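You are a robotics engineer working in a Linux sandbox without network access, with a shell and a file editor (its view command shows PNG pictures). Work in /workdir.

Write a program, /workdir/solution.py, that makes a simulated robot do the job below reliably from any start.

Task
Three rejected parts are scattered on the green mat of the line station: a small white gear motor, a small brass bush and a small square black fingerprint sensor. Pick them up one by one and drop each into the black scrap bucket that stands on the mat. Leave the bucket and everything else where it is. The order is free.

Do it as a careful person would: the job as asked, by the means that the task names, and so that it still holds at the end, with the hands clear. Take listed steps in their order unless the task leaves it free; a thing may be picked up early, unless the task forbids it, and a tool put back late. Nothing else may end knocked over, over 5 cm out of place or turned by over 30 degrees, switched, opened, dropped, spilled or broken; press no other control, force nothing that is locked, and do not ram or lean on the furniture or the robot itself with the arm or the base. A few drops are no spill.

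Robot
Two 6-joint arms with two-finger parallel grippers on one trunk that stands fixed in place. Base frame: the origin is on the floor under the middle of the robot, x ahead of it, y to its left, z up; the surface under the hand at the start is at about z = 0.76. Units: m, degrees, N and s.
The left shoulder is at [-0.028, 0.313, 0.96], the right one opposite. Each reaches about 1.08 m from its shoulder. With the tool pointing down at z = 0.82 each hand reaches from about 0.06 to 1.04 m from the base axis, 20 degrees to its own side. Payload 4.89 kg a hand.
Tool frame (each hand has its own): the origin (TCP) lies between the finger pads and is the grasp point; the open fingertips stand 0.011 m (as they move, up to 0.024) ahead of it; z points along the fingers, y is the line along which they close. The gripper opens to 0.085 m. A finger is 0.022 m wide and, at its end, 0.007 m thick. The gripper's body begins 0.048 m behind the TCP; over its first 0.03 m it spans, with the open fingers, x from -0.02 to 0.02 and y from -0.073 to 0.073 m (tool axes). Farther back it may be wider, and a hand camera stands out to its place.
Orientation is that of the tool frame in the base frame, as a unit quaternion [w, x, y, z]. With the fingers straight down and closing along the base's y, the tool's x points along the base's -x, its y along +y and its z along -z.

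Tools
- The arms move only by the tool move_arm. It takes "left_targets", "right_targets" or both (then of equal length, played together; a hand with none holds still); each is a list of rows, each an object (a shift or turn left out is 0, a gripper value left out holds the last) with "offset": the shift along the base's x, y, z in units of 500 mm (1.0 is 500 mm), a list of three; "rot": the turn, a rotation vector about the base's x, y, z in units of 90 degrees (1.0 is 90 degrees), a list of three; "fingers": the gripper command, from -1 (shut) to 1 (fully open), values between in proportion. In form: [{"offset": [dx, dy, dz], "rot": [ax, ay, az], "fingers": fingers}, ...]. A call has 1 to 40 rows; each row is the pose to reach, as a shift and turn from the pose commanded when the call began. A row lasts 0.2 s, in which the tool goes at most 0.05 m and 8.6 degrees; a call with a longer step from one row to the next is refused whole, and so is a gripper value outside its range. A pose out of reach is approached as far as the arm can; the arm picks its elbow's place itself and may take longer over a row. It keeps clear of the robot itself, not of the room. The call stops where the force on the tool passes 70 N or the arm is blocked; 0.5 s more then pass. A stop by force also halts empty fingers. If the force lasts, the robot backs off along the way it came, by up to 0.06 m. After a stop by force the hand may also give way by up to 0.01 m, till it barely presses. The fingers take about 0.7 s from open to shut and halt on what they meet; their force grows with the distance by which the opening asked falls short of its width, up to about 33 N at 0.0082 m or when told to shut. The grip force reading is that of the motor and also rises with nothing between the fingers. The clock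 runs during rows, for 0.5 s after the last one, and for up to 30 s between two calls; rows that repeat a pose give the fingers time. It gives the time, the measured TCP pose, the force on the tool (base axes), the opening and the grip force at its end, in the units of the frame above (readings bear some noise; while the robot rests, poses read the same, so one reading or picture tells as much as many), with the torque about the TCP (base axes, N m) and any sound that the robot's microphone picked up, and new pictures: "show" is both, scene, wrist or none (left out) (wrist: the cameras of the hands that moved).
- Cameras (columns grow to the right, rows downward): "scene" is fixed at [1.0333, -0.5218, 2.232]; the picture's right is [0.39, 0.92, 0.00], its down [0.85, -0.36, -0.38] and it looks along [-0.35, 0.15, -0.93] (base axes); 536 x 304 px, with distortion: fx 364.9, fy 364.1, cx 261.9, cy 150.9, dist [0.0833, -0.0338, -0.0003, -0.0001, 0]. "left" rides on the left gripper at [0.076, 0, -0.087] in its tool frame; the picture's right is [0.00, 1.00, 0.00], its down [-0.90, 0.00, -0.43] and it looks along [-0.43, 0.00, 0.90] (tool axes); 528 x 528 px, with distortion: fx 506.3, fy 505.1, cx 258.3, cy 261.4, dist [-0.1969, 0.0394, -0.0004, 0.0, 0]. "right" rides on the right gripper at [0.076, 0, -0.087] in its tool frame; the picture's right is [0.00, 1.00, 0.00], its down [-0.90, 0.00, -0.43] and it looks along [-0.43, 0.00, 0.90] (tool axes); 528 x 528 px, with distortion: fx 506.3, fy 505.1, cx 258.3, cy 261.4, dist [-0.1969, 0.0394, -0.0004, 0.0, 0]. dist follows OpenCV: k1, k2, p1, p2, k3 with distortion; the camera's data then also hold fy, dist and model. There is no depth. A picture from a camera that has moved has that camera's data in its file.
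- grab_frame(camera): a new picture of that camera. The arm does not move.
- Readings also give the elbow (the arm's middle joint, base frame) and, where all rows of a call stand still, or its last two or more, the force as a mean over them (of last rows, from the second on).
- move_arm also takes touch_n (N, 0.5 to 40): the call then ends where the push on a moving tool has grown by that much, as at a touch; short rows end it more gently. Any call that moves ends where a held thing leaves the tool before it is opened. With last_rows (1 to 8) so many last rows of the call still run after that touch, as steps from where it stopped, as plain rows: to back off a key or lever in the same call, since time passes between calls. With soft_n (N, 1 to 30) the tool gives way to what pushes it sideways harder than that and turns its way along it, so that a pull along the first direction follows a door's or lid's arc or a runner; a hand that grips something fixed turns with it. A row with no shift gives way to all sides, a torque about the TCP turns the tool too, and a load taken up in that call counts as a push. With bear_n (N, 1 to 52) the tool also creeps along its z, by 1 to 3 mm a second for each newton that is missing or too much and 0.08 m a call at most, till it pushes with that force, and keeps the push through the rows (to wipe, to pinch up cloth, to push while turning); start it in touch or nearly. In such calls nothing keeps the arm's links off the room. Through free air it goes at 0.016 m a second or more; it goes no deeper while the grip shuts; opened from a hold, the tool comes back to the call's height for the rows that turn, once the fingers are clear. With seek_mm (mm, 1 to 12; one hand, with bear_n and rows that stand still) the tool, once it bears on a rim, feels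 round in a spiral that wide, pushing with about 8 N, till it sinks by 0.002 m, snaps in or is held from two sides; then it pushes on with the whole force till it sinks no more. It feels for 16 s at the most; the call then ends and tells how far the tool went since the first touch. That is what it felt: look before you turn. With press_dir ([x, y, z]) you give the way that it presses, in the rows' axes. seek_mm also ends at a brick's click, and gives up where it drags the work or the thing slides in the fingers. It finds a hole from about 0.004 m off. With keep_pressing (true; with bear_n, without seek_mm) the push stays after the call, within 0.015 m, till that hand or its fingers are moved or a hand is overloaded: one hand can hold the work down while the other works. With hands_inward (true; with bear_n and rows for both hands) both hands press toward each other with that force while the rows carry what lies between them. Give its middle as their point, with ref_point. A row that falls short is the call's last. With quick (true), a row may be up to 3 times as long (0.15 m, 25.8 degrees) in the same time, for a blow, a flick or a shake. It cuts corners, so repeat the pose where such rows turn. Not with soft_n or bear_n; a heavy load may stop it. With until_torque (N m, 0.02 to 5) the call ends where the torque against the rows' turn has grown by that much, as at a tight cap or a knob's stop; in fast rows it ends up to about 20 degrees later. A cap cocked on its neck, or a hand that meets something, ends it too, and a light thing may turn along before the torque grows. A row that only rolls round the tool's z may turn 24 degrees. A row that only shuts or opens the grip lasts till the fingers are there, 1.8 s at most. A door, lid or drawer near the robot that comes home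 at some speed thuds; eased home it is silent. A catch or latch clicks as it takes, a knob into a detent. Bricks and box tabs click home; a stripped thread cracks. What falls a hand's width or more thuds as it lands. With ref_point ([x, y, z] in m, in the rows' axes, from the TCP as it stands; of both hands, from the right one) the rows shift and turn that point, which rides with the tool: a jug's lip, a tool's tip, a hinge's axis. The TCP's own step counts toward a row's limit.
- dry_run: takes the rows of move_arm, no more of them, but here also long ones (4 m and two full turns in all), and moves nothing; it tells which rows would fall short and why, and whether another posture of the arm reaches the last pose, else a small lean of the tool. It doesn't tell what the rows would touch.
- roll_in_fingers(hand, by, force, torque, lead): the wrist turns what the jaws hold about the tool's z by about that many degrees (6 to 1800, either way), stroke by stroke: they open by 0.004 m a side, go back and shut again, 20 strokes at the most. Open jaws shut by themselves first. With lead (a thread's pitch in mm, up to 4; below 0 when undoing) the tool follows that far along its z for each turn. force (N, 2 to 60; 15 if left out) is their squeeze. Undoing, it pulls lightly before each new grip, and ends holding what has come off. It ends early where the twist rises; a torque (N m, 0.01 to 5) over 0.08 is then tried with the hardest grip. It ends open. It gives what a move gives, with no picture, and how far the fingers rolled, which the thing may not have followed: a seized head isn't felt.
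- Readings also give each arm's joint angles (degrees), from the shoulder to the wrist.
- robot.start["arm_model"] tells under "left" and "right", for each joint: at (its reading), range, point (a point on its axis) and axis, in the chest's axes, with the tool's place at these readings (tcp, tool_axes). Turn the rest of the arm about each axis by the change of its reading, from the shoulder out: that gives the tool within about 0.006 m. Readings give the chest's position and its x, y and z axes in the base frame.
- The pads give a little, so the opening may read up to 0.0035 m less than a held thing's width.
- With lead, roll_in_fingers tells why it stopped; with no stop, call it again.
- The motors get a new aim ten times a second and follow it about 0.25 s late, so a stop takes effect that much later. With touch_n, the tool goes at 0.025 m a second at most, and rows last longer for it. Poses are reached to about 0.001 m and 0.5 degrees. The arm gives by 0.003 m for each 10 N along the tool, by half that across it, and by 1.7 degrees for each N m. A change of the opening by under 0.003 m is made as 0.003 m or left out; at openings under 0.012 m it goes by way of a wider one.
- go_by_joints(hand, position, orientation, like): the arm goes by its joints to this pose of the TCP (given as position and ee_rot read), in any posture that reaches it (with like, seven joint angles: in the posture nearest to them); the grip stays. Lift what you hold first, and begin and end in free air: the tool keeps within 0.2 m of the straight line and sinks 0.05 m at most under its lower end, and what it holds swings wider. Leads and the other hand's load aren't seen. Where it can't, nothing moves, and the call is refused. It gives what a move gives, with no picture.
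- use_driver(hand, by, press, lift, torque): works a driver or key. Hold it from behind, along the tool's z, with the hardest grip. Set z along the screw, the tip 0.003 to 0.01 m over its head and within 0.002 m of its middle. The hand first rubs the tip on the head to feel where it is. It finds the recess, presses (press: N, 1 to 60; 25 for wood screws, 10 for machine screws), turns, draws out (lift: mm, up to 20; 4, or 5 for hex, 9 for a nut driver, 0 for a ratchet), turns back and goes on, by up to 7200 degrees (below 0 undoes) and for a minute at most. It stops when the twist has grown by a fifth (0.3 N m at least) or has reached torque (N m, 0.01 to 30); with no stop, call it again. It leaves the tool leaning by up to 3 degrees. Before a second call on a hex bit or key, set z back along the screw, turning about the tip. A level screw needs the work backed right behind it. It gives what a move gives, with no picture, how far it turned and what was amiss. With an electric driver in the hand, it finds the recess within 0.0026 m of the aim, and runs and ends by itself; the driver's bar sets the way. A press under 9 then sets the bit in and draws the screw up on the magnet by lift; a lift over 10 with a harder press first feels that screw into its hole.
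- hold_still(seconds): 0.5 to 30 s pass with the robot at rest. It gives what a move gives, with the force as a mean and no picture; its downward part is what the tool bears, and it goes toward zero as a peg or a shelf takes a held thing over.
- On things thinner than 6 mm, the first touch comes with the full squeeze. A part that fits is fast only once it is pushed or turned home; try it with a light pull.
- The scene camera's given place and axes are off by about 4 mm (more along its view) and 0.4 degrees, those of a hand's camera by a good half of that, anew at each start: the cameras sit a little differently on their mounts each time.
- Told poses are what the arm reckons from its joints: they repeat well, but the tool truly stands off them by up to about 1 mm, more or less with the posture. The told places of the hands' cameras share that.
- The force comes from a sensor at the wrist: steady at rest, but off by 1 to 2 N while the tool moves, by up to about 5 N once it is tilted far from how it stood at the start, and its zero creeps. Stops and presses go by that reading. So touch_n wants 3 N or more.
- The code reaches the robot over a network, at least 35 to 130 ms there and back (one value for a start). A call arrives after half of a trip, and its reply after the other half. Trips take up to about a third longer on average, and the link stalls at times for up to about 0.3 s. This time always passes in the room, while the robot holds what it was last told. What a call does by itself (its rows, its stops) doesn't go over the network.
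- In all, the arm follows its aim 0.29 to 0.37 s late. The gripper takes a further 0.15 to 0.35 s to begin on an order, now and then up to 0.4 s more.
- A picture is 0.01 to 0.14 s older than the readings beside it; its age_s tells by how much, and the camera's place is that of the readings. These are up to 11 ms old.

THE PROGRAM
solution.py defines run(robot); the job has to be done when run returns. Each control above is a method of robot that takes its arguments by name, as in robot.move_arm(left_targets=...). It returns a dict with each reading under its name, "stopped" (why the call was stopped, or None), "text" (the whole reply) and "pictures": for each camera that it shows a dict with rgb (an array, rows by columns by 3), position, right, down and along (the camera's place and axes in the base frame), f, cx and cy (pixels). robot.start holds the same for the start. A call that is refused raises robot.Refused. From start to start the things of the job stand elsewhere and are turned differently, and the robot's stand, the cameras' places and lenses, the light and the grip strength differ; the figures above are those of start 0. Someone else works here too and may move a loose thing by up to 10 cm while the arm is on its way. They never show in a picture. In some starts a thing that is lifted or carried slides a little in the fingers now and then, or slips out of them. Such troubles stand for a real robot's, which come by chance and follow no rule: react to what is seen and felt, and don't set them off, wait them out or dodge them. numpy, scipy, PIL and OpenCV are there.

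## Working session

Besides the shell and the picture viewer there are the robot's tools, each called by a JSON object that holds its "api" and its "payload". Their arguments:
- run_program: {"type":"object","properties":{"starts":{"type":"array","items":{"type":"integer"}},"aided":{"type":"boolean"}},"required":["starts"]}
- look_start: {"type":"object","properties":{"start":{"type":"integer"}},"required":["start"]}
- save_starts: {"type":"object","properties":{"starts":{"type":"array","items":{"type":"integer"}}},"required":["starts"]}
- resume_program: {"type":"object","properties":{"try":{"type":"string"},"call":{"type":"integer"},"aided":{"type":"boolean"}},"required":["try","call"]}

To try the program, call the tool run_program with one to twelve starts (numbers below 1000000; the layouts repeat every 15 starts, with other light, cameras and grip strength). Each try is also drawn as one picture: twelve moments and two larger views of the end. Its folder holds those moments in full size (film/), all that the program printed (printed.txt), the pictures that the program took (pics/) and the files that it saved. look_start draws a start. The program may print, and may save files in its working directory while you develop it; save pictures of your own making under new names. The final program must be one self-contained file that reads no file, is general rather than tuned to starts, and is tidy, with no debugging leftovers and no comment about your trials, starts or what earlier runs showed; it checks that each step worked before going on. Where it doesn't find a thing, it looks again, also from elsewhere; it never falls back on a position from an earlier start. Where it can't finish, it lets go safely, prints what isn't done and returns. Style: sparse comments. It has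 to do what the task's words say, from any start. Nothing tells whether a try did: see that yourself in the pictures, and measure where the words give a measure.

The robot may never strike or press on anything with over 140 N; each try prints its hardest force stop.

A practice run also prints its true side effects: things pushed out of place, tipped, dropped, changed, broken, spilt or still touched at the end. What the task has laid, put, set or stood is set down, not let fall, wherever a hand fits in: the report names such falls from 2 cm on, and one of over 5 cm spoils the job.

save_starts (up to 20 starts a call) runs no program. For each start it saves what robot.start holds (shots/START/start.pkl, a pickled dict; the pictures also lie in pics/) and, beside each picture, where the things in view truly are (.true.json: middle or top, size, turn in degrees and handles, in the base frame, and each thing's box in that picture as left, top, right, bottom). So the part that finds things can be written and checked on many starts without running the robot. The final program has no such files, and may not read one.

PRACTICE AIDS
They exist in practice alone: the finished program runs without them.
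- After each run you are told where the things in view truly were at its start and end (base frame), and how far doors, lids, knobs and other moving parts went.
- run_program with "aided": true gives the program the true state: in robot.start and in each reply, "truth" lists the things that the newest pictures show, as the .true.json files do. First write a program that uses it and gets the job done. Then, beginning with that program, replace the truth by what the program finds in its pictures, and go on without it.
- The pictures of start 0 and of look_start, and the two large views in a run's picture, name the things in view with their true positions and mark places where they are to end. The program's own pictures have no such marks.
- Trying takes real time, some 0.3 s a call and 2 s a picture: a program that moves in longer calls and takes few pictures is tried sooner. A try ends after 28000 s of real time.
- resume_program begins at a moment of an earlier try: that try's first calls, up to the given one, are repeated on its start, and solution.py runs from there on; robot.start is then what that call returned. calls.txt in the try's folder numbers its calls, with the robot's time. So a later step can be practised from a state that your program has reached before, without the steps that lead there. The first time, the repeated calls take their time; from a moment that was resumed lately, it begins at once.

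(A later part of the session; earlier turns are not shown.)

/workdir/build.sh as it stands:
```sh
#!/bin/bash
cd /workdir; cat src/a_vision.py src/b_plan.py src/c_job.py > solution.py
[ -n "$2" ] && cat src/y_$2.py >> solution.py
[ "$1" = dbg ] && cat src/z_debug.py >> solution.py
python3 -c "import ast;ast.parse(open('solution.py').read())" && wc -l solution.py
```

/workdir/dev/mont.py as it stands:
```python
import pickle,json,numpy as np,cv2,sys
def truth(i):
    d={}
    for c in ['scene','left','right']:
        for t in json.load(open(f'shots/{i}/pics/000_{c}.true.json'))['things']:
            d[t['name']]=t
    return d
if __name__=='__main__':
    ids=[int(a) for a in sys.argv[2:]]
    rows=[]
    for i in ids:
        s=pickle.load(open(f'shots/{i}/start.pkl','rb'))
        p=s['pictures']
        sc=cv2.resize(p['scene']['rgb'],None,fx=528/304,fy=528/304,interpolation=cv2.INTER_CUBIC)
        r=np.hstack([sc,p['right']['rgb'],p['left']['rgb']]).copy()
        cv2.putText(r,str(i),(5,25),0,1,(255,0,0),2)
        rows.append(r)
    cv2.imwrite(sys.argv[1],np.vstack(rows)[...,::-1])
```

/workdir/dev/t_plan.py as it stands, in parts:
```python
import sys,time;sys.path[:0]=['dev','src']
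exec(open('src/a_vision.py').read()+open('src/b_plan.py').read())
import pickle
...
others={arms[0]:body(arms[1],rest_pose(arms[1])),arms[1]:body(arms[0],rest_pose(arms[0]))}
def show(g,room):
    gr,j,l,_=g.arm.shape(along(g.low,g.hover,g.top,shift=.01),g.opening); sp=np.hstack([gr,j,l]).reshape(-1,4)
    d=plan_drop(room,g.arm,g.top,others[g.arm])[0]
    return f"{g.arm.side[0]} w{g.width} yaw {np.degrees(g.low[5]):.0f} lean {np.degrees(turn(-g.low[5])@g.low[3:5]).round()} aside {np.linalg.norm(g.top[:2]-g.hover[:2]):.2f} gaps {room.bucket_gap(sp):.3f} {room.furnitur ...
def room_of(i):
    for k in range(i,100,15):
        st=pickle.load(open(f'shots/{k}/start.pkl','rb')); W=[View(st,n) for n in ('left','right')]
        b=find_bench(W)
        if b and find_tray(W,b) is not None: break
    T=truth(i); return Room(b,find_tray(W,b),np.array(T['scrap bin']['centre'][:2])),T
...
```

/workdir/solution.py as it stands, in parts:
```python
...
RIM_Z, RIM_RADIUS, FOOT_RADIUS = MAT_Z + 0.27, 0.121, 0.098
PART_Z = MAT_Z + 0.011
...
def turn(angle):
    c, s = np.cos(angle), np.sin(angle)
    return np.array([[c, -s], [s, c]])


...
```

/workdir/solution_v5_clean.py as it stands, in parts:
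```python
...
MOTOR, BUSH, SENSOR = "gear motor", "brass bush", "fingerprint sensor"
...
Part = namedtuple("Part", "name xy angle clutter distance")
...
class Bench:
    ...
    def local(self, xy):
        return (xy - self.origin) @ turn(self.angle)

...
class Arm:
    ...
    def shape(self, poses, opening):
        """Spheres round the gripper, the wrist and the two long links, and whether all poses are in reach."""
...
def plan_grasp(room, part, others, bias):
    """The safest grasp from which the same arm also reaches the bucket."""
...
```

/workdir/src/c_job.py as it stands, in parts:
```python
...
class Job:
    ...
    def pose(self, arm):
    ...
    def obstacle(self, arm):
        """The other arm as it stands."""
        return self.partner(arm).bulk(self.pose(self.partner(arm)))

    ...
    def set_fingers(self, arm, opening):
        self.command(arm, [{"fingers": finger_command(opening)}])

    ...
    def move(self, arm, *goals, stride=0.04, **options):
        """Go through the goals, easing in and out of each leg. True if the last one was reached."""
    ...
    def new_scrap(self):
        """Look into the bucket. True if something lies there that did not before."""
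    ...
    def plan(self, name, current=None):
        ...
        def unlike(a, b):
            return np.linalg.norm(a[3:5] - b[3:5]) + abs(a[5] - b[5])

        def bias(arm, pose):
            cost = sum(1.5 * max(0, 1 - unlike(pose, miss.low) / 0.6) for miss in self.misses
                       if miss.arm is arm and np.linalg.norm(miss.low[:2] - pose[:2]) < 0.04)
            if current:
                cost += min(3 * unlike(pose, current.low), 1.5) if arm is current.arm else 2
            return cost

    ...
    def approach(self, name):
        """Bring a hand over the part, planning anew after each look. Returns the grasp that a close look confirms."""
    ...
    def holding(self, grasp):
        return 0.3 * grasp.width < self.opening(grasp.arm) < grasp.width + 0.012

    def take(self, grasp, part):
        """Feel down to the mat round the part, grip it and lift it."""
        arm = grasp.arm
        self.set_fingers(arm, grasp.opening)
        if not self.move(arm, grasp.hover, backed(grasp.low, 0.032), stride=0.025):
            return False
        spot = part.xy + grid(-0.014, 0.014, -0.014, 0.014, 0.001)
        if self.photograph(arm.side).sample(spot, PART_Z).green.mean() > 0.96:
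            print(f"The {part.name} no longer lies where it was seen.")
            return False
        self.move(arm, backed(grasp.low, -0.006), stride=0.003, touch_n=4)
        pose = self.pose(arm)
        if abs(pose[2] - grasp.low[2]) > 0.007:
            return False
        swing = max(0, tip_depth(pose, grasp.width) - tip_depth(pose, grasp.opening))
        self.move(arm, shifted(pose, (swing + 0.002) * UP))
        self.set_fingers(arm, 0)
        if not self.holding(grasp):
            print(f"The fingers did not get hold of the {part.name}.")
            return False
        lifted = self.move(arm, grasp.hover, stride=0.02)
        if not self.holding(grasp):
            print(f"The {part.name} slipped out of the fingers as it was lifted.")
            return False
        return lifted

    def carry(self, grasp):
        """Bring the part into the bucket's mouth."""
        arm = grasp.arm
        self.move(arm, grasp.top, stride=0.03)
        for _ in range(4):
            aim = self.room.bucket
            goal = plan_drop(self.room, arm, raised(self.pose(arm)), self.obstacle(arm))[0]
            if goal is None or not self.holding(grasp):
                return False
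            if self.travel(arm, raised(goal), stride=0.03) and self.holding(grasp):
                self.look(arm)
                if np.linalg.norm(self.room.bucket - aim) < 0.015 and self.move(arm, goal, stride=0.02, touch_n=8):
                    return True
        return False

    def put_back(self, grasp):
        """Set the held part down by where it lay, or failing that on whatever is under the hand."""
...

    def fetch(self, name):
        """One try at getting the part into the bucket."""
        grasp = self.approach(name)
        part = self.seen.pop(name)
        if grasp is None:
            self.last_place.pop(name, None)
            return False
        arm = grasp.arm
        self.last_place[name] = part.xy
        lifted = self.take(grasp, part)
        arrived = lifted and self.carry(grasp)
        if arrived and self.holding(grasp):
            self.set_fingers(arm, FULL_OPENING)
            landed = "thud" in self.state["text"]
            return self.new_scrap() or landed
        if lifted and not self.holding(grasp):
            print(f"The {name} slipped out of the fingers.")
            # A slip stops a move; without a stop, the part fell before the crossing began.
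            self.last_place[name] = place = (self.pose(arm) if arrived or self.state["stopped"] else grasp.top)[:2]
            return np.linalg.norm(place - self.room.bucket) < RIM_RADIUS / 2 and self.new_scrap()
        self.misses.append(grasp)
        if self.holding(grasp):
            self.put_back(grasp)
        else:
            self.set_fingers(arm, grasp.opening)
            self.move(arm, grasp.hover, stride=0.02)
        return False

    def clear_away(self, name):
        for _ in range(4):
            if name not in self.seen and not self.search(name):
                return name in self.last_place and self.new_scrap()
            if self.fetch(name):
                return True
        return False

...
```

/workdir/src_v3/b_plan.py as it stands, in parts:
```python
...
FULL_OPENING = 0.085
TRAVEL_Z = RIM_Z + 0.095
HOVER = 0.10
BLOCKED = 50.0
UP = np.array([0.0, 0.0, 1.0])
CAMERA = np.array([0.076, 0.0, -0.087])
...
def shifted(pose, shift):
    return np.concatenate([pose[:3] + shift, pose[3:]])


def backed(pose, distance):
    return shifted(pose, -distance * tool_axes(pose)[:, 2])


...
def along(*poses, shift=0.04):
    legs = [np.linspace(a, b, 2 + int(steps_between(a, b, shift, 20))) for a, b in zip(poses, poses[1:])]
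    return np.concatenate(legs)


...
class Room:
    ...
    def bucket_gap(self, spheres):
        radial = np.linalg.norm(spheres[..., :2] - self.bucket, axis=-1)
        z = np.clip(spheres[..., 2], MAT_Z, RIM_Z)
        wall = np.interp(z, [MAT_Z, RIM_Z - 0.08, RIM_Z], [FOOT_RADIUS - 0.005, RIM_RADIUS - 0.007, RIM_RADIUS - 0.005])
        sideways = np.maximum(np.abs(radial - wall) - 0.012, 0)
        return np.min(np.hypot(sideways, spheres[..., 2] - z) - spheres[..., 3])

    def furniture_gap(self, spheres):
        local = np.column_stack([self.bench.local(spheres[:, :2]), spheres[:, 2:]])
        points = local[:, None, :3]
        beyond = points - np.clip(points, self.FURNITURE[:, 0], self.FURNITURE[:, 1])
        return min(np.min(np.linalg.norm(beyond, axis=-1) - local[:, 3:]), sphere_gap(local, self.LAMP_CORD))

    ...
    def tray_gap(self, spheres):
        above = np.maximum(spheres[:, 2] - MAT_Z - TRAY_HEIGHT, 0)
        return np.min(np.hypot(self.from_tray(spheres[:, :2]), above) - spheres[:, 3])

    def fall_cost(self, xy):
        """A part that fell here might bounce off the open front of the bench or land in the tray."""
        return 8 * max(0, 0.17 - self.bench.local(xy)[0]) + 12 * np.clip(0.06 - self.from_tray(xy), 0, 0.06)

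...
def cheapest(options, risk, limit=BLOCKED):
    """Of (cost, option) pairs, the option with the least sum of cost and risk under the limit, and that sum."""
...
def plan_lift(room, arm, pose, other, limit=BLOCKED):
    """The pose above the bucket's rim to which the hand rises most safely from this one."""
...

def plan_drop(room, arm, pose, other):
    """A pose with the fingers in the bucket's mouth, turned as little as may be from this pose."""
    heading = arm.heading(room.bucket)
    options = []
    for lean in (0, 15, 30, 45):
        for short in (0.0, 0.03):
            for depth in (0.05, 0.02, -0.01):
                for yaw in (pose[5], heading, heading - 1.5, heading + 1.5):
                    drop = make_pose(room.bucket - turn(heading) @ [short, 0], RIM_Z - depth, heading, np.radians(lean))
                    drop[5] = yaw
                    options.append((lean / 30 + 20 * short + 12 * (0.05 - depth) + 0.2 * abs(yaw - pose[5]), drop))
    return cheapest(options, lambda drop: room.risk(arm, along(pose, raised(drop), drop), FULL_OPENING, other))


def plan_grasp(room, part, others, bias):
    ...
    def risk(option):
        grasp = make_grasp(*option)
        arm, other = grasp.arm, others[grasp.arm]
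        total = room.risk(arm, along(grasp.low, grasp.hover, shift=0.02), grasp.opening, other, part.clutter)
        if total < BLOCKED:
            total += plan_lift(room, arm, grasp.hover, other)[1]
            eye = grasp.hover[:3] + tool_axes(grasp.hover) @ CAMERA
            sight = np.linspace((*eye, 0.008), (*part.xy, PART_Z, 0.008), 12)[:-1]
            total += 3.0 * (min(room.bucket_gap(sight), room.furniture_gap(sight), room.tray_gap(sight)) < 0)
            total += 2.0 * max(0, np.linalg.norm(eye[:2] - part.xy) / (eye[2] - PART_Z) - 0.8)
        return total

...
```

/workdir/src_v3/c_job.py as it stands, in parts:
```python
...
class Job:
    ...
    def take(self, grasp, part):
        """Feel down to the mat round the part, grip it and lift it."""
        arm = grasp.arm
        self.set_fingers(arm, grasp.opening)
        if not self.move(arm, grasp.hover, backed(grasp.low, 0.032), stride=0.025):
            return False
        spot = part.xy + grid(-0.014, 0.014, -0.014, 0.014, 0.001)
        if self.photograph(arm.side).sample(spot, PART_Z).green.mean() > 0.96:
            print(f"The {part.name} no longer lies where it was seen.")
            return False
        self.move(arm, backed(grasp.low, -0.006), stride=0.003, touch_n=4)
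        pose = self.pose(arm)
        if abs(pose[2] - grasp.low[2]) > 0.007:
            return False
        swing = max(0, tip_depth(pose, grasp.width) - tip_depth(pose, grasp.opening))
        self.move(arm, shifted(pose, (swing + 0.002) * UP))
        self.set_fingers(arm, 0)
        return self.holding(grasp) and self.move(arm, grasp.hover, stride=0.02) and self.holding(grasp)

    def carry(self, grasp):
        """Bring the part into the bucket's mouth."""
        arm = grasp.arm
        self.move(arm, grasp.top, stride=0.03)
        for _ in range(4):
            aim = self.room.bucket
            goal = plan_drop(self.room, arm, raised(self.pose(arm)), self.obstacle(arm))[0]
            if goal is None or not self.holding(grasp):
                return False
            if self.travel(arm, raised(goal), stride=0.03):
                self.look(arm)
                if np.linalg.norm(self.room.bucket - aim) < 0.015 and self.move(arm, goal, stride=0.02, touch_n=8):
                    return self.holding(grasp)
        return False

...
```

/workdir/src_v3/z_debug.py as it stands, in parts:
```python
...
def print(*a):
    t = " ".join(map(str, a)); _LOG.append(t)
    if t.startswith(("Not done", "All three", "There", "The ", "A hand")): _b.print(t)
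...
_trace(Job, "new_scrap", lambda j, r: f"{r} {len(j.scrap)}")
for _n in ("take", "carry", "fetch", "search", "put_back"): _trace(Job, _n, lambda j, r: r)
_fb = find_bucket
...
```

View /workdir/runs/022_start3002/film.png

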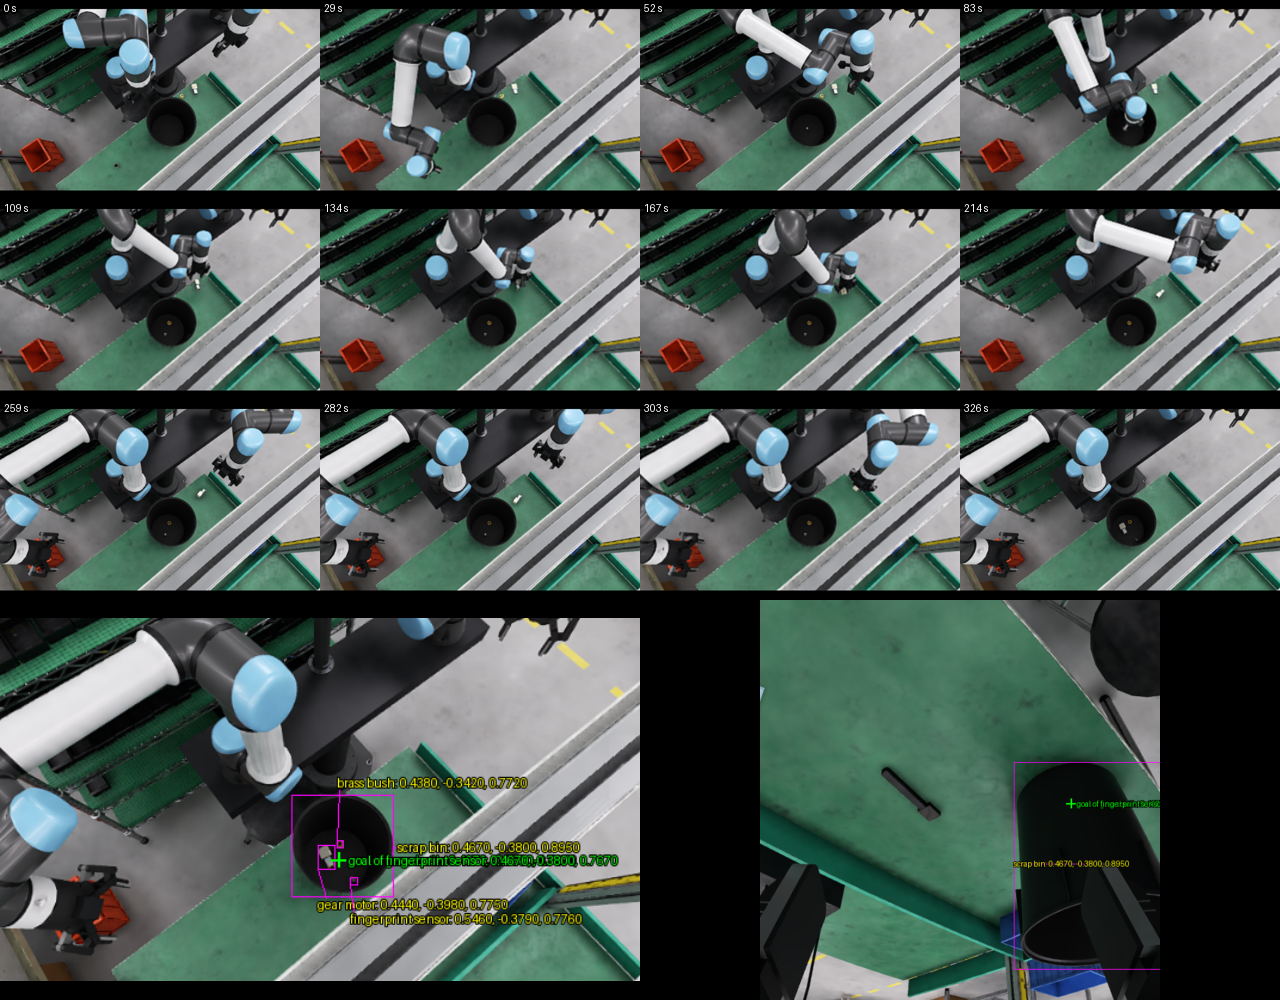

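```bash
cd /workdir && rm -rf src_v5 && cp -r src src_v5 && python3 - <<'E'
p='src/b_plan.py'; s=open(p).read()
def rep(a,b):
    global s
    assert s.count(a)==1,a; s=s.replace(a,b)
rep('''    def fall_cost(self, xy):
''','''    def gap(self, points, radius):
        spheres = np.column_stack([points, np.full(len(points), radius)])
        return min(self.bucket_gap(spheres), self.furniture_gap(spheres), self.tray_gap(spheres))

    def fall_cost(self, xy):
''')
rep('''            sight = np.linspace((*eye, 0.008), (*part.xy, PART_Z, 0.008), 12)[:-1]
            total += 3.0 * (min(room.bucket_gap(sight), room.furniture_gap(sight), room.tray_gap(sight)) < 0)
''','''            total += 3.0 * (room.gap(np.linspace(eye, (*part.xy, PART_Z), 12)[:-1], 0.008) < 0)
''')
rep('''def plan_drop(room, arm, pose, other):
''','''def plan_rise(room, grasp, other):
    """Three poses that lift the held part, taking it in from the bench's open front while it is still low."""
    arm, off = grasp.arm, backed(grasp.low, 0.03)
    spare = min(room.gap(off[None, :3], LOAD_RADIUS) - 0.002, 0.005)

    def risk(goal):
        path = along(off, goal, shift=0.02)
        if goal is not grasp.hover and room.gap(path[:, :3], LOAD_RADIUS) < spare:
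            return BLOCKED
        return 2 * room.risk(arm, path, grasp.opening, other) + plan_lift(room, arm, goal, other)[1]

    goals = [grasp.hover] + [shifted(off, [*turn(room.bench.angle + angle) @ [reach, 0], HOVER - 0.03])
                             for reach in (0.02, 0.05, 0.08, 0.12) for angle in (0, 0.7, -0.7)]
    options = [(4 * np.linalg.norm(goal[:2] - grasp.hover[:2]) + room.fall_cost(goal[:2]), goal) for goal in goals]
    goal = cheapest(options, risk)[0]
    return (off, grasp.hover, grasp.top) if goal is None else (off, goal, plan_lift(room, arm, goal, other)[0])


def plan_drop(room, arm, pose, other):
''')
rep('''HOVER = 0.10
''','''HOVER = 0.10
LOAD_RADIUS = 0.045
''')
open(p,'w').write(s)

p='src/c_job.py'; s=open(p).read()
rep('''            cost = sum(1.5 * max(0, 1 - unlike(pose, miss.low) / 0.6) for miss in self.misses
                       if miss.arm is arm and np.linalg.norm(miss.low[:2] - pose[:2]) < 0.04)
''','''            cost = min(2.0, sum(1.5 * max(0, 1 - unlike(pose, miss.low) / 0.6) for miss in self.misses
                                if miss.arm is arm and np.linalg.norm(miss.low[:2] - pose[:2]) < 0.04))
''')
rep('''round the part, grip it and lift it."""''','''round the part and grip it."""''')
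i=s.index('''        if not self.holding(grasp):
            print(f"The fingers did not get hold'''); j=s.index('''        for _ in range(4):
            aim =''')
s=s[:i]+'''        return self.holding(grasp)

    def lift(self, grasp):
        """Raise the part above the bucket's rim."""
        arm = grasp.arm
        off, clear, top = plan_rise(self.room, grasp, self.obstacle(arm))
        if self.move(arm, off, clear, stride=0.02):
            return self.holding(grasp) and self.move(arm, top, stride=0.03)
        if not self.holding(grasp):
            self.move(arm, clear, stride=0.02)
        return False

    def carry(self, grasp):
        """Bring the part into the bucket's mouth."""
        arm = grasp.arm
'''+s[j:]
i=s.index('    def fetch(self, name):'); j=s.index('    def clear_away(self, name):')
s=s[:i]+'''    def deliver(self, grasp, name):
        """Drop the held part into the bucket. True once it is seen or heard to be there."""
        arm = grasp.arm
        lifted = self.lift(grasp)
        place = self.pose(arm)[:2]
        arrived = lifted and self.carry(grasp)
        if not self.holding(grasp):
            print(f"The {name} slipped out of the fingers.")
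            # A slip stops a move; without a stop, the part fell before the crossing began.
            if arrived or self.state["stopped"]:
                place = self.pose(arm)[:2]
            self.last_place[name] = place
            return np.linalg.norm(place - self.room.bucket) < RIM_RADIUS / 2 and self.new_scrap()
        if not arrived:
            self.put_back(grasp)
            return False
        self.set_fingers(arm, FULL_OPENING)
        landed = "thud" in self.state["text"]
        return self.new_scrap() or landed

    def fetch(self, name):
        """One try at getting the part into the bucket."""
        grasp = self.approach(name)
        part = self.seen.pop(name)
        if grasp is None:
            self.last_place.pop(name, None)
            return False
        self.last_place[name] = part.xy
        if not self.take(grasp, part):
            print(f"The fingers did not get hold of the {name}.")
            self.set_fingers(grasp.arm, grasp.opening)
            self.move(grasp.arm, grasp.hover, stride=0.02)
        elif self.deliver(grasp, name):
            return True
        self.misses.append(grasp)
        return False

'''+s[j:]
rep('''            print(f"The {part.name} no longer lies where it was seen.")
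            return False
''','''            print(f"The {part.name} no longer lies where it was seen.")
            return False
''')
rep('''    def clear_away(self, name):
        for _ in range(4):''','''    def clear_away(self, name):
        for _ in range(7):''')
open(p,'w').write(s)
E
./build.sh; awk 'length>120' solution.py; cat dev/t_plan.py
```

```text
931 solution.py
import sys,time;sys.path[:0]=['dev','src']
exec(open('src/a_vision.py').read()+open('src/b_plan.py').read())
import pickle
from mont import truth
s=pickle.load(open('shots/0/start.pkl','rb')); arms=[Arm(k,s) for k in ('left','right')]
def body(a,p):
    x=np.hstack(a.shape(p[None],.085)[:3])[0]; return x[x[:,3]>.02]
others={arms[0]:body(arms[1],rest_pose(arms[1])),arms[1]:body(arms[0],rest_pose(arms[0]))}
def show(g,room):
    gr,j,l,_=g.arm.shape(along(g.low,g.hover,g.top,shift=.01),g.opening); sp=np.hstack([gr,j,l]).reshape(-1,4)
    d=plan_drop(room,g.arm,g.top,others[g.arm])[0]
    return f"{g.arm.side[0]} w{g.width} yaw {np.degrees(g.low[5]):.0f} lean {np.degrees(turn(-g.low[5])@g.low[3:5]).round()} aside {np.linalg.norm(g.top[:2]-g.hover[:2]):.2f} gaps {room.bucket_gap(sp):.3f} {room.furniture_gap(sp):.3f} {room.tray_gap(sp):.3f} drop "+('None' if d is None else f"{d[2]:.2f} {np.degrees(np.hypot(*d[3:5])):.0f}")
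def room_of(i):
    for k in range(i,100,15):
        st=pickle.load(open(f'shots/{k}/start.pkl','rb')); W=[View(st,n) for n in ('left','right')]
        b=find_bench(W)
        if b and find_tray(W,b) is not None: break
    T=truth(i); return Room(b,find_tray(W,b),np.array(T['scrap bin']['centre'][:2])),T
if __name__=='__main__':
  for i in range(15):
    room,T=room_of(i); print(i,'tray',room.tray and (room.bench.local(room.tray[0]).round(3),room.tray[1].round(3),round(np.degrees(room.tray[2]))))
    for n in (MOTOR,BUSH,SENSOR):
        t0=time.time(); p=Part(n,np.array(T[n]['centre'][:2]),np.radians(T[n]['yaw']-90),(),0)
        g=plan_grasp(room,p,others,lambda a,p:0)
        print(i,n[:5],'d %.3f'%np.linalg.norm(p.xy-room.bucket),g and show(g,room),'%.1fs'%(time.time()-t0))
```

```bash
cd /workdir && cat > dev/t_rise.py <<'E'
import sys; sys.path.insert(0,'dev')
from t_plan import *
for i in range(15):
    room,T=room_of(i)
    for n in (MOTOR,BUSH,SENSOR):
        p=Part(n,np.array(T[n]['centre'][:2]),np.radians(T[n]['yaw']-90),(),0)
        g=plan_grasp(room,p,others,lambda a,p:0); t0=time.time()
        off,clear,top=plan_rise(room,g,others[g.arm]); dt=time.time()-t0
        def gaps(*ps):
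            gr,j,l,ok=g.arm.shape(along(*ps,shift=.01),g.opening); sp=np.hstack([gr,j,l]).reshape(-1,4)
            return f"{room.bucket_gap(sp):.3f} {room.furniture_gap(sp):.3f} {room.tray_gap(sp):.3f} {bool(ok)}"
        u=lambda q:room.bench.local(q[:2])[0]
        if u(g.low)<.2 or clear is not g.hover:
            print(i,n[:5],f"u low {u(g.low):.3f} | old {u(g.hover):.3f} {u(g.top):.3f} | new {u(clear):.3f} {u(top):.3f} | gaps old",gaps(g.low,g.hover,g.top),'new',gaps(g.low,off,clear,top),f'{dt:.1f}s')
E
python3 dev/t_rise.py
```

```text
0 brass u low 0.149 | old 0.149 0.149 | new 0.169 0.169 | gaps old 0.122 0.169 0.288 True new 0.102 0.169 0.288 True 0.0s
1 gear  u low 0.178 | old 0.178 0.178 | new 0.178 0.178 | gaps old 0.085 0.020 0.106 True new 0.085 0.020 0.106 True 0.0s
1 brass u low 0.009 | old -0.004 0.145 | new 0.021 0.170 | gaps old 0.031 0.110 0.311 True new 0.031 0.110 0.289 True 0.1s
1 finge u low 0.071 | old 0.078 0.170 | new 0.165 0.165 | gaps old 0.040 0.172 0.387 True new 0.041 0.172 0.387 True 0.1s
2 gear  u low 0.035 | old 0.010 0.178 | new 0.147 0.147 | gaps old 0.043 0.047 0.283 True new 0.026 0.047 0.188 True 0.0s
2 brass u low 0.029 | old 0.003 0.163 | new 0.060 0.162 | gaps old 0.041 0.161 0.305 True new 0.026 0.156 0.276 True 0.2s
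2 finge u low 0.122 | old 0.122 0.171 | new 0.172 0.172 | gaps old 0.083 0.169 0.508 True new 0.083 0.169 0.508 True 0.0s
3 gear  u low 0.196 | old 0.196 0.196 | new 0.212 0.212 | gaps old 0.024 0.169 0.157 True new 0.024 0.169 0.157 True 0.0s
3 brass u low 0.027 | old 0.027 0.195 | new 0.119 0.169 | gaps old 0.039 0.169 0.341 True new 0.084 0.169 0.249 True 0.1s
3 finge u low 0.101 | old 0.101 0.150 | new 0.181 0.181 | gaps old 0.141 0.169 0.514 True new 0.108 0.169 0.514 True 0.0s
4 gear  u low 0.159 | old 0.159 0.159 | new 0.179 0.179 | gaps old 0.128 0.118 0.147 True new 0.128 0.118 0.147 True 0.0s
4 finge u low 0.096 | old 0.096 0.144 | new 0.176 0.176 | gaps old 0.157 0.169 0.446 True new 0.110 0.169 0.446 True 0.0s
5 brass u low 0.104 | old 0.090 0.195 | new 0.120 0.167 | gaps old 0.031 0.149 0.222 True new 0.031 0.149 0.222 True 0.1s
5 finge u low 0.115 | old 0.115 0.165 | new 0.165 0.165 | gaps old 0.087 0.169 0.511 True new 0.078 0.169 0.506 True 0.0s
6 gear  u low 0.069 | old 0.069 0.174 | new 0.189 0.189 | gaps old 0.101 0.035 0.223 True new 0.057 0.035 0.131 True 0.0s
6 brass u low 0.063 | old 0.063 0.169 | new 0.183 0.183 | gaps old 0.101 0.121 0.240 True new 0.039 0.121 0.171 True 0.0s
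6 finge u low 0.032 | old 0.032 0.194 | new 0.152 0.152 | gaps old 0.218 0.156 0.486 True new 0.218 0.156 0.486 True 0.0s
7 gear  u low 0.099 | old 0.099 0.148 | new 0.179 0.179 | gaps old 0.151 0.026 0.197 True new 0.138 0.026 0.142 True 0.0s
7 brass u low 0.172 | old 0.172 0.172 | new 0.172 0.172 | gaps old 0.056 0.115 0.135 True new 0.056 0.115 0.135 True 0.0s
7 finge u low 0.027 | old 0.027 0.194 | new 0.147 0.184 | gaps old 0.075 0.169 0.510 True new 0.031 0.169 0.487 True 0.1s
8 brass u low 0.129 | old 0.129 0.177 | new 0.179 0.179 | gaps old 0.026 0.102 0.179 True new 0.025 0.102 0.177 True 0.0s
9 gear  u low 0.179 | old 0.179 0.179 | new 0.179 0.179 | gaps old 0.034 0.169 0.191 True new 0.034 0.169 0.191 True 0.0s
9 finge u low 0.034 | old 0.034 0.190 | new 0.154 0.154 | gaps old 0.253 0.076 0.557 True new 0.238 0.076 0.557 True 0.0s
10 finge u low 0.092 | old 0.092 0.140 | new 0.172 0.172 | gaps old 0.213 0.169 0.511 True new 0.163 0.169 0.511 True 0.0s
11 gear  u low 0.178 | old 0.178 0.178 | new 0.178 0.178 | gaps old 0.070 0.019 0.118 True new 0.070 0.019 0.118 True 0.0s
11 brass u low 0.068 | old 0.068 0.170 | new 0.188 0.188 | gaps old 0.115 0.103 0.240 True new 0.070 0.103 0.160 True 0.0s
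12 brass u low 0.092 | old 0.092 0.142 | new 0.172 0.172 | gaps old 0.086 0.169 0.281 True new 0.040 0.169 0.240 True 0.0s
12 finge u low 0.115 | old 0.115 0.164 | new 0.165 0.165 | gaps old 0.136 0.169 0.505 True new 0.115 0.169 0.505 True 0.0s
13 gear  u low 0.059 | old 0.059 0.169 | new 0.151 0.151 | gaps old 0.029 0.034 0.232 True new 0.048 0.028 0.167 True 0.1s
14 gear  u low 0.086 | old 0.086 0.180 | new 0.178 0.178 | gaps old 0.033 0.127 0.215 True new 0.026 0.099 0.144 True 0.1s
14 brass u low 0.145 | old 0.145 0.189 | new 0.165 0.165 | gaps old 0.055 0.020 0.149 True new 0.055 0.020 0.149 True 0.0s
14 finge u low 0.070 | old 0.063 0.141 | new 0.063 0.141 | gaps old 0.020 0.181 0.422 True new 0.020 0.181 0.422 True 0.1s
```

```bash
cd /workdir && cat > dev/t_rise2.py <<'E'
import sys; sys.path.insert(0,'dev')
import t_plan
from t_plan import *
src=open('src/b_plan.py').read()
a='''            total += plan_lift(room, arm, grasp.hover, other)[1]
'''
b=a+'''            off = backed(grasp.low, 0.03)
            inward = shifted(off, [*turn(room.bench.angle) @ [0.1, 0], HOVER - 0.03])
            exposed = room.fall_cost(grasp.hover[:2]) - room.fall_cost(inward[:2])
            if exposed > 0.1:
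                total += min(exposed, 2 * room.risk(arm, along(off, inward), grasp.opening, other))
'''
ns=dict(t_plan.__dict__); exec(src.replace(a,b),ns)
for i in range(15):
    room,T=room_of(i)
    for n in (MOTOR,BUSH,SENSOR):
        p=Part(n,np.array(T[n]['centre'][:2]),np.radians(T[n]['yaw']-90),(),0)
        if room.bench.local(p.xy)[0]>.16: continue
        res=[]
        for f in (plan_grasp,ns['plan_grasp']):
            t0=time.time(); g=f(room,p,others,lambda a,p:0); dt=time.time()-t0
            off,clear,top=plan_rise(room,g,others[g.arm]); u=lambda q:room.bench.local(q[:2])[0]
            res.append((g,f"u {u(g.low):.3f} {u(off):.3f} {u(clear):.3f} {u(top):.3f} "+show(g,room)+f' {dt:.1f}s'))
        if not np.allclose(res[0][0].low,res[1][0].low) or res[0][0].arm is not res[1][0].arm: print(i,n[:5],'\n  old',res[0][1],'\n  new',res[1][1])
        else: print(i,n[:5],'same',res[1][1][:26],res[1][1][-5:])
E
python3 dev/t_rise2.py
```

```text
0 brass 
  old u 0.149 0.149 0.169 0.169 r w0.021 yaw -15 lean [0. 0.] aside 0.00 gaps 0.122 0.169 0.288 drop 0.98 0 0.1s 
  new u 0.149 0.149 0.169 0.169 r w0.021 yaw -30 lean [0. 0.] aside 0.00 gaps 0.127 0.169 0.285 drop 0.98 0 0.2s
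1 brass same u 0.009 0.005 0.021 0.170   3.5s
1 finge 
  old u 0.071 0.073 0.165 0.165 r w0.021 yaw -60 lean [0. 8.] aside 0.11 gaps 0.040 0.172 0.387 drop 0.98 0 0.9s 
  new u 0.069 0.067 0.187 0.187 r w0.021 yaw 75 lean [ -0. -16.] aside 0.11 gaps 0.058 0.179 0.418 drop 0.98 0 1.2s
2 gear  same u 0.035 0.027 0.147 0.147   0.2s
2 brass same u 0.029 0.022 0.060 0.162   2.1s
2 finge same u 0.122 0.122 0.172 0.172   0.2s
3 brass 
  old u 0.027 0.027 0.119 0.169 r w0.021 yaw -15 lean [0. 0.] aside 0.17 gaps 0.039 0.169 0.341 drop 0.98 0 0.4s 
  new u 0.027 0.027 0.119 0.169 r w0.021 yaw 0 lean [0. 0.] aside 0.17 gaps 0.034 0.169 0.342 drop 0.98 0 0.5s
3 finge same u 0.101 0.101 0.181 0.181   0.3s
4 finge same u 0.096 0.096 0.176 0.176   0.3s
5 brass same u 0.104 0.100 0.120 0.167   0.7s
5 finge same u 0.115 0.115 0.165 0.165   0.2s
6 gear  same u 0.069 0.069 0.189 0.189   0.2s
6 brass same u 0.063 0.063 0.183 0.183   0.3s
6 finge same u 0.032 0.032 0.152 0.152   0.5s
7 gear  same u 0.099 0.099 0.179 0.179   0.1s
7 finge same u 0.027 0.027 0.147 0.184   0.4s
8 brass same u 0.129 0.129 0.179 0.179   0.2s
9 finge same u 0.034 0.034 0.154 0.154   0.5s
10 finge same u 0.092 0.092 0.172 0.172   0.3s
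11 brass same u 0.068 0.068 0.188 0.188   0.3s
12 brass same u 0.092 0.092 0.172 0.172   0.4s
12 finge same u 0.115 0.115 0.165 0.165   0.2s
13 gear  
  old u 0.059 0.059 0.151 0.151 l w0.032 yaw -75 lean [0. 0.] aside 0.11 gaps 0.029 0.034 0.232 drop 1.01 15 0.1s 
  new u 0.059 0.058 0.149 0.149 l w0.032 yaw -75 lean [ 0. -8.] aside 0.11 gaps 0.058 0.018 0.235 drop 1.01 15 0.2s
14 gear  
  old u 0.086 0.086 0.178 0.178 r w0.032 yaw 99 lean [0. 0.] aside 0.11 gaps 0.033 0.127 0.215 drop 0.98 0 0.1s 
  new u 0.085 0.084 0.164 0.164 r w0.032 yaw 99 lean [-0. 16.] aside 0.11 gaps 0.049 0.098 0.217 drop 0.98 0 0.3s
14 brass same u 0.145 0.145 0.165 0.165   0.2s
14 finge same u 0.070 0.068 0.063 0.141   2.0s
```

```bash
cd /workdir && python3 - <<'E'
p='src/b_plan.py'; s=open(p).read()
a=s[s.index('    goals = [grasp.hover] + ['):s.index('    goal = cheapest(options, risk)[0]\n    return (off')]
b='''    options = [(room.fall_cost(grasp.hover[:2]), grasp.hover)]
    for reach in (0.02, 0.05, 0.08, 0.12):
        for angle in room.bench.angle + np.array([0, 0.7, -0.7]):
            x, y = turn(angle) @ [reach, 0]
            # With a swing the fingertips go in and the wrist only rises.
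            for swing in (0, 1 / arm.HAND):
                goal = off + [x, y, HOVER - 0.03, swing * y, -swing * x, 0]
                options.append(((3 + swing / 2) * reach + room.fall_cost(goal[:2]), goal))
'''
open(p,'w').write(s.replace(a,b))
E
sed -i "s/f'{dt:.1f}s')/f'{dt:.1f}s swing {np.degrees(np.linalg.norm(clear[3:5]-off[3:5])):.0f} lean {np.degrees(np.linalg.norm(clear[3:5])):.0f}')/" dev/t_rise.py; python3 dev/t_rise.py
```

```text
0 brass u low 0.149 | old 0.149 0.149 | new 0.169 0.169 | gaps old 0.122 0.169 0.288 True new 0.102 0.169 0.288 True 0.0s swing 0 lean 0
1 gear  u low 0.178 | old 0.178 0.178 | new 0.178 0.178 | gaps old 0.085 0.020 0.106 True new 0.085 0.020 0.106 True 0.0s swing 0 lean 0
1 brass u low 0.009 | old -0.004 0.145 | new 0.066 0.162 | gaps old 0.031 0.110 0.311 True new 0.028 0.097 0.268 True 0.2s swing 19 lean 24
1 finge u low 0.071 | old 0.078 0.170 | new 0.165 0.165 | gaps old 0.040 0.172 0.387 True new 0.041 0.172 0.387 True 0.1s swing 0 lean 8
2 gear  u low 0.035 | old 0.010 0.178 | new 0.147 0.147 | gaps old 0.043 0.047 0.283 True new 0.026 0.047 0.188 True 0.0s swing 0 lean 16
2 brass u low 0.029 | old 0.003 0.163 | new 0.060 0.162 | gaps old 0.041 0.161 0.305 True new 0.026 0.156 0.276 True 0.3s swing 0 lean 16
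2 finge u low 0.122 | old 0.122 0.171 | new 0.172 0.172 | gaps old 0.083 0.169 0.508 True new 0.083 0.169 0.508 True 0.0s swing 0 lean 0
3 gear  u low 0.196 | old 0.196 0.196 | new 0.212 0.212 | gaps old 0.024 0.169 0.157 True new 0.024 0.169 0.157 True 0.0s swing 0 lean 0
3 brass u low 0.027 | old 0.027 0.195 | new 0.147 0.147 | gaps old 0.039 0.169 0.341 True new 0.045 0.232 0.268 True 0.1s swing 28 lean 28
3 finge u low 0.101 | old 0.101 0.150 | new 0.181 0.181 | gaps old 0.141 0.169 0.514 True new 0.108 0.169 0.514 True 0.0s swing 0 lean 0
4 gear  u low 0.159 | old 0.159 0.159 | new 0.179 0.179 | gaps old 0.128 0.118 0.147 True new 0.128 0.118 0.147 True 0.0s swing 0 lean 0
4 finge u low 0.096 | old 0.096 0.144 | new 0.176 0.176 | gaps old 0.157 0.169 0.446 True new 0.110 0.169 0.446 True 0.0s swing 0 lean 0
5 brass u low 0.104 | old 0.090 0.195 | new 0.161 0.161 | gaps old 0.031 0.149 0.222 True new 0.028 0.130 0.188 True 0.2s swing 19 lean 26
5 finge u low 0.115 | old 0.115 0.165 | new 0.165 0.165 | gaps old 0.087 0.169 0.511 True new 0.078 0.169 0.506 True 0.0s swing 0 lean 0
6 gear  u low 0.069 | old 0.069 0.174 | new 0.189 0.189 | gaps old 0.101 0.035 0.223 True new 0.057 0.035 0.131 True 0.0s swing 0 lean 0
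6 brass u low 0.063 | old 0.063 0.169 | new 0.183 0.183 | gaps old 0.101 0.121 0.240 True new 0.039 0.121 0.171 True 0.0s swing 0 lean 0
6 finge u low 0.032 | old 0.032 0.194 | new 0.152 0.152 | gaps old 0.218 0.156 0.486 True new 0.218 0.156 0.486 True 0.0s swing 0 lean 0
7 gear  u low 0.099 | old 0.099 0.148 | new 0.179 0.179 | gaps old 0.151 0.026 0.197 True new 0.138 0.026 0.142 True 0.0s swing 0 lean 0
7 brass u low 0.172 | old 0.172 0.172 | new 0.172 0.172 | gaps old 0.056 0.115 0.135 True new 0.056 0.115 0.135 True 0.0s swing 0 lean 0
7 finge u low 0.027 | old 0.027 0.194 | new 0.147 0.184 | gaps old 0.075 0.169 0.510 True new 0.031 0.169 0.487 True 0.1s swing 0 lean 0
8 brass u low 0.129 | old 0.129 0.177 | new 0.179 0.179 | gaps old 0.026 0.102 0.179 True new 0.025 0.102 0.177 True 0.0s swing 0 lean 0
9 gear  u low 0.179 | old 0.179 0.179 | new 0.179 0.179 | gaps old 0.034 0.169 0.191 True new 0.034 0.169 0.191 True 0.0s swing 0 lean 0
9 finge u low 0.034 | old 0.034 0.190 | new 0.154 0.154 | gaps old 0.253 0.076 0.557 True new 0.238 0.076 0.557 True 0.0s swing 0 lean 0
10 finge u low 0.092 | old 0.092 0.140 | new 0.172 0.172 | gaps old 0.213 0.169 0.511 True new 0.163 0.169 0.511 True 0.0s swing 0 lean 0
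11 gear  u low 0.178 | old 0.178 0.178 | new 0.178 0.178 | gaps old 0.070 0.019 0.118 True new 0.070 0.019 0.118 True 0.0s swing 0 lean 0
11 brass u low 0.068 | old 0.068 0.170 | new 0.188 0.188 | gaps old 0.115 0.103 0.240 True new 0.070 0.103 0.160 True 0.0s swing 0 lean 0
12 brass u low 0.092 | old 0.092 0.142 | new 0.172 0.172 | gaps old 0.086 0.169 0.281 True new 0.040 0.169 0.240 True 0.0s swing 0 lean 0
12 finge u low 0.115 | old 0.115 0.164 | new 0.165 0.165 | gaps old 0.136 0.169 0.505 True new 0.115 0.169 0.505 True 0.0s swing 0 lean 0
13 gear  u low 0.059 | old 0.059 0.169 | new 0.151 0.151 | gaps old 0.029 0.034 0.232 True new 0.048 0.028 0.167 True 0.1s swing 0 lean 0
14 gear  u low 0.086 | old 0.086 0.180 | new 0.166 0.166 | gaps old 0.033 0.127 0.215 True new 0.034 0.127 0.166 True 0.1s swing 19 lean 19
14 brass u low 0.145 | old 0.145 0.189 | new 0.165 0.165 | gaps old 0.055 0.020 0.149 True new 0.055 0.020 0.149 True 0.0s swing 0 lean 0
14 finge u low 0.070 | old 0.063 0.141 | new 0.063 0.141 | gaps old 0.020 0.181 0.422 True new 0.020 0.181 0.422 True 0.2s swing 0 lean 16
```

```bash
cd /workdir && sed -i 's/("take", "carry", "fetch"/("take", "lift", "carry", "fetch"/' src/z_debug.py && ./build.sh dbg
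```

```text
1001 solution.py
```

{"api": "run_program", "payload": {"starts": [151,152,153,155,156,157,158,162,163,164,3002,3003], "aided": true}}

```text
start 151: the program ran to its end; ended at 167 s after 105 calls; force stops 0; side effects: none; picture: runs/024_start151/film.png
truly, at the start (base frame, m): gear motor middle [0.499, 0.0, 0.771], turned 92.0 degrees; scrap bin middle [0.494, -0.28, 0.895], turned -85.0 degrees; brass bush middle [0.332, -0.132, 0.768], turned -121.0 degrees; fingerprint sensor middle [0.391, -0.466, 0.766], turned -141.0 degrees
truly, at the end (base frame, m): gear motor middle [0.517, -0.331, 0.775], turned 61.0 degrees; scrap bin middle [0.494, -0.28, 0.895], turned -85.0 degrees; brass bush middle [0.486, -0.244, 0.772], turned -104.0 degrees; fingerprint sensor middle [0.529, -0.249, 0.77], turned 67.0 degrees
The fingerprint sensor no longer lies where it was seen.
The fingers did not get hold of the fingerprint sensor.
All three parts are in the scrap bucket.
fetch failed: 1 other stops: 0

start 152: the program ran to its end; ended at 134 s after 85 calls; force stops 0; side effects: none; picture: runs/024_start152/film.png
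truly, at the start (base frame, m): gear motor middle [0.369, -0.08, 0.771], turned -117.0 degrees; scrap bin middle [0.467, -0.379, 0.895], turned -8.0 degrees; brass bush middle [0.354, -0.175, 0.768], turned 115.0 degrees; fingerprint sensor middle [0.443, -0.737, 0.766], turned 147.0 degrees
truly, at the end (base frame, m): scrap bin middle [0.467, -0.379, 0.895], turned -8.0 degrees
All three parts are in the scrap bucket.
fetch failed: 0 other stops: 0

start 153: the program ran to its end; ended at 194 s after 124 calls; force stops 0; side effects: none; picture: runs/024_start153/film.png
truly, at the start (base frame, m): gear motor middle [0.524, -0.278, 0.771], turned -157.0 degrees; scrap bin middle [0.622, -0.462, 0.895], turned -94.0 degrees; brass bush middle [0.35, -0.33, 0.768], turned -19.0 degrees; fingerprint sensor middle [0.424, -0.741, 0.766], turned 119.0 degrees
truly, at the end (base frame, m): gear motor middle [0.621, -0.492, 0.78], turned 71.0 degrees; scrap bin middle [0.622, -0.462, 0.895], turned -94.0 degrees; brass bush middle [0.578, -0.507, 0.775], turned -168.0 degrees; fingerprint sensor middle [0.675, -0.522, 0.77], turned 111.0 degrees
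The gear motor no longer lies where it was seen.
The fingers did not get hold of the gear motor.
All three parts are in the scrap bucket.
fetch failed: 2 other stops: 1

start 155: the program ran to its end; ended at 172 s after 104 calls; force stops 0; side effects: none; picture: runs/024_start155/film.png
truly, at the start (base frame, m): gear motor middle [0.768, -0.216, 0.771], turned -38.0 degrees; scrap bin middle [0.549, -0.38, 0.895], turned 97.0 degrees; brass bush middle [0.429, -0.165, 0.768], turned 116.0 degrees; fingerprint sensor middle [0.434, -0.648, 0.766], turned 88.0 degrees
truly, at the end (base frame, m): scrap bin middle [0.549, -0.38, 0.895], turned 97.0 degrees
The brass bush no longer lies where it was seen.
The fingers did not get hold of the brass bush.
All three parts are in the scrap bucket.
fetch failed: 1 other stops: 0

start 156: the program ran to its end; ended at 187 s after 125 calls; force stops 0; side effects: none; picture: runs/024_start156/film.png
truly, at the start (base frame, m): gear motor middle [0.389, -0.1, 0.771], turned 177.0 degrees; scrap bin middle [0.613, -0.403, 0.895], turned 96.0 degrees; brass bush middle [0.384, -0.191, 0.768], turned -15.0 degrees; fingerprint sensor middle [0.353, -0.888, 0.766], turned -126.0 degrees
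truly, at the end (base frame, m): gear motor middle [0.627, -0.457, 0.775], turned 48.0 degrees; scrap bin middle [0.613, -0.403, 0.895], turned 96.0 degrees; brass bush middle [0.622, -0.486, 0.775], turned -165.0 degrees; fingerprint sensor middle [0.61, -0.407, 0.77], turned -135.0 degrees
The fingerprint sensor no longer lies where it was seen.
The fingers did not get hold of the fingerprint sensor.
The gear motor slipped out of the fingers.
All three parts are in the scrap bucket.
fetch failed: 2 other stops: 1

start 157: the program ran to its end; ended at 167 s after 106 calls; force stops 0; side effects: none; picture: runs/024_start157/film.png
truly, at the start (base frame, m): gear motor middle [0.427, -0.01, 0.771], turned -24.0 degrees; scrap bin middle [0.627, -0.453, 0.895], turned 106.0 degrees; brass bush middle [0.495, -0.134, 0.768], turned 39.0 degrees; fingerprint sensor middle [0.35, -0.616, 0.766], turned -80.0 degrees
truly, at the end (base frame, m): gear motor middle [0.563, -0.466, 0.78], turned 9.0 degrees; scrap bin middle [0.627, -0.453, 0.895], turned 106.0 degrees; brass bush middle [0.63, -0.455, 0.772], turned 80.0 degrees; fingerprint sensor middle [0.594, -0.511, 0.77], turned -86.0 degrees
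The fingerprint sensor slipped out of the fingers.
All three parts are in the scrap bucket.
fetch failed: 1 other stops: 1

start 158: the program ran to its end; ended at 163 s after 108 calls; force stops 0; side effects: none; picture: runs/024_start158/film.png
truly, at the start (base frame, m): gear motor middle [0.723, -0.47, 0.771], turned -129.0 degrees; scrap bin middle [0.425, -0.535, 0.895], turned -86.0 degrees; brass bush middle [0.454, -0.165, 0.768], turned 9.0 degrees; fingerprint sensor middle [0.594, -0.811, 0.766], turned -113.0 degrees
truly, at the end (base frame, m): gear motor middle [0.433, -0.588, 0.775], turned 51.0 degrees; scrap bin middle [0.425, -0.535, 0.895], turned -86.0 degrees; brass bush middle [0.454, -0.506, 0.775], turned -71.0 degrees; fingerprint sensor middle [0.42, -0.609, 0.776], turned -173.0 degrees
The fingerprint sensor no longer lies where it was seen.
The fingers did not get hold of the fingerprint sensor.
All three parts are in the scrap bucket.
fetch failed: 1 other stops: 0

start 162: the program ran to its end; ended at 132 s after 85 calls; force stops 0; side effects: none; picture: runs/024_start162/film.png
truly, at the start (base frame, m): gear motor middle [0.649, -0.16, 0.771], turned -4.0 degrees; scrap bin middle [0.654, -0.483, 0.895], turned -136.0 degrees; brass bush middle [0.414, -0.331, 0.768], turned -98.0 degrees; fingerprint sensor middle [0.441, -0.745, 0.766], turned 130.0 degrees
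truly, at the end (base frame, m): gear motor middle [0.632, -0.435, 0.775], turned -73.0 degrees; scrap bin middle [0.654, -0.483, 0.895], turned -136.0 degrees; brass bush middle [0.665, -0.4, 0.775], turned -175.0 degrees; fingerprint sensor middle [0.675, -0.452, 0.776], turned 122.0 degrees
All three parts are in the scrap bucket.
fetch failed: 0 other stops: 0

start 163: the program ran to its end; ended at 149 s after 89 calls; force stops 0; side effects: none; picture: runs/024_start163/film.png
truly, at the start (base frame, m): gear motor middle [0.377, -0.051, 0.771], turned 15.0 degrees; scrap bin middle [0.509, -0.26, 0.895], turned -69.0 degrees; brass bush middle [0.611, -0.003, 0.768], turned -69.0 degrees; fingerprint sensor middle [0.63, -0.449, 0.766], turned 29.0 degrees
truly, at the end (base frame, m): gear motor middle [0.555, -0.21, 0.775], turned 33.0 degrees; scrap bin middle [0.509, -0.26, 0.895], turned -69.0 degrees; brass bush middle [0.46, -0.193, 0.775], turned 123.0 degrees; fingerprint sensor middle [0.551, -0.285, 0.77], turned 28.0 degrees
All three parts are in the scrap bucket.
fetch failed: 0 other stops: 0

start 164: the program ran to its end; ended at 203 s after 127 calls; force stops 0; side effects: none; picture: runs/024_start164/film.png
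truly, at the start (base frame, m): gear motor middle [0.405, -0.182, 0.771], turned 9.0 degrees; scrap bin middle [0.541, -0.441, 0.895], turned -91.0 degrees; brass bush middle [0.466, -0.052, 0.768], turned -160.0 degrees; fingerprint sensor middle [0.392, -0.524, 0.766], turned -84.0 degrees
truly, at the end (base frame, m): gear motor middle [0.505, -0.449, 0.775], turned -1.0 degrees; scrap bin middle [0.541, -0.441, 0.895], turned -91.0 degrees; brass bush middle [0.577, -0.39, 0.772], turned -124.0 degrees; fingerprint sensor middle [0.488, -0.379, 0.77], turned -44.0 degrees
The fingerprint sensor no longer lies where it was seen.
The fingers did not get hold of the fingerprint sensor.
The brass bush slipped out of the fingers.
All three parts are in the scrap bucket.
fetch failed: 2 other stops: 1

start 3002: the program ran to its end; ended at 163 s after 107 calls; force stops 0; side effects: none; picture: runs/024_start3002/film.png
truly, at the start (base frame, m): gear motor middle [0.369, -0.081, 0.771], turned -117.0 degrees; scrap bin middle [0.467, -0.379, 0.895], turned -8.0 degrees; brass bush middle [0.354, -0.175, 0.768], turned 114.0 degrees; fingerprint sensor middle [0.443, -0.737, 0.766], turned 147.0 degrees
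truly, at the end (base frame, m): gear motor middle [0.48, -0.369, 0.78], turned -29.0 degrees; scrap bin middle [0.467, -0.379, 0.895], turned -8.0 degrees; brass bush middle [0.545, -0.367, 0.775], turned 95.0 degrees; fingerprint sensor middle [0.418, -0.426, 0.776], turned -20.0 degrees
The fingerprint sensor slipped out of the fingers.
All three parts are in the scrap bucket.
fetch failed: 1 other stops: 1

start 3003: the program ran to its end; ended at 129 s after 85 calls; force stops 0; side effects: none; picture: runs/024_start3003/film.png
truly, at the start (base frame, m): gear motor middle [0.524, -0.278, 0.771], turned -157.0 degrees; scrap bin middle [0.622, -0.462, 0.895], turned -94.0 degrees; brass bush middle [0.35, -0.33, 0.768], turned -19.0 degrees; fingerprint sensor middle [0.424, -0.741, 0.766], turned 119.0 degrees
truly, at the end (base frame, m): gear motor middle [0.575, -0.462, 0.775], turned 134.0 degrees; scrap bin middle [0.622, -0.462, 0.895], turned -94.0 degrees; brass bush middle [0.651, -0.503, 0.775], turned 80.0 degrees; fingerprint sensor middle [0.669, -0.447, 0.77], turned 95.0 degrees
All three parts are in the scrap bucket.
fetch failed: 0 other stops: 0
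```

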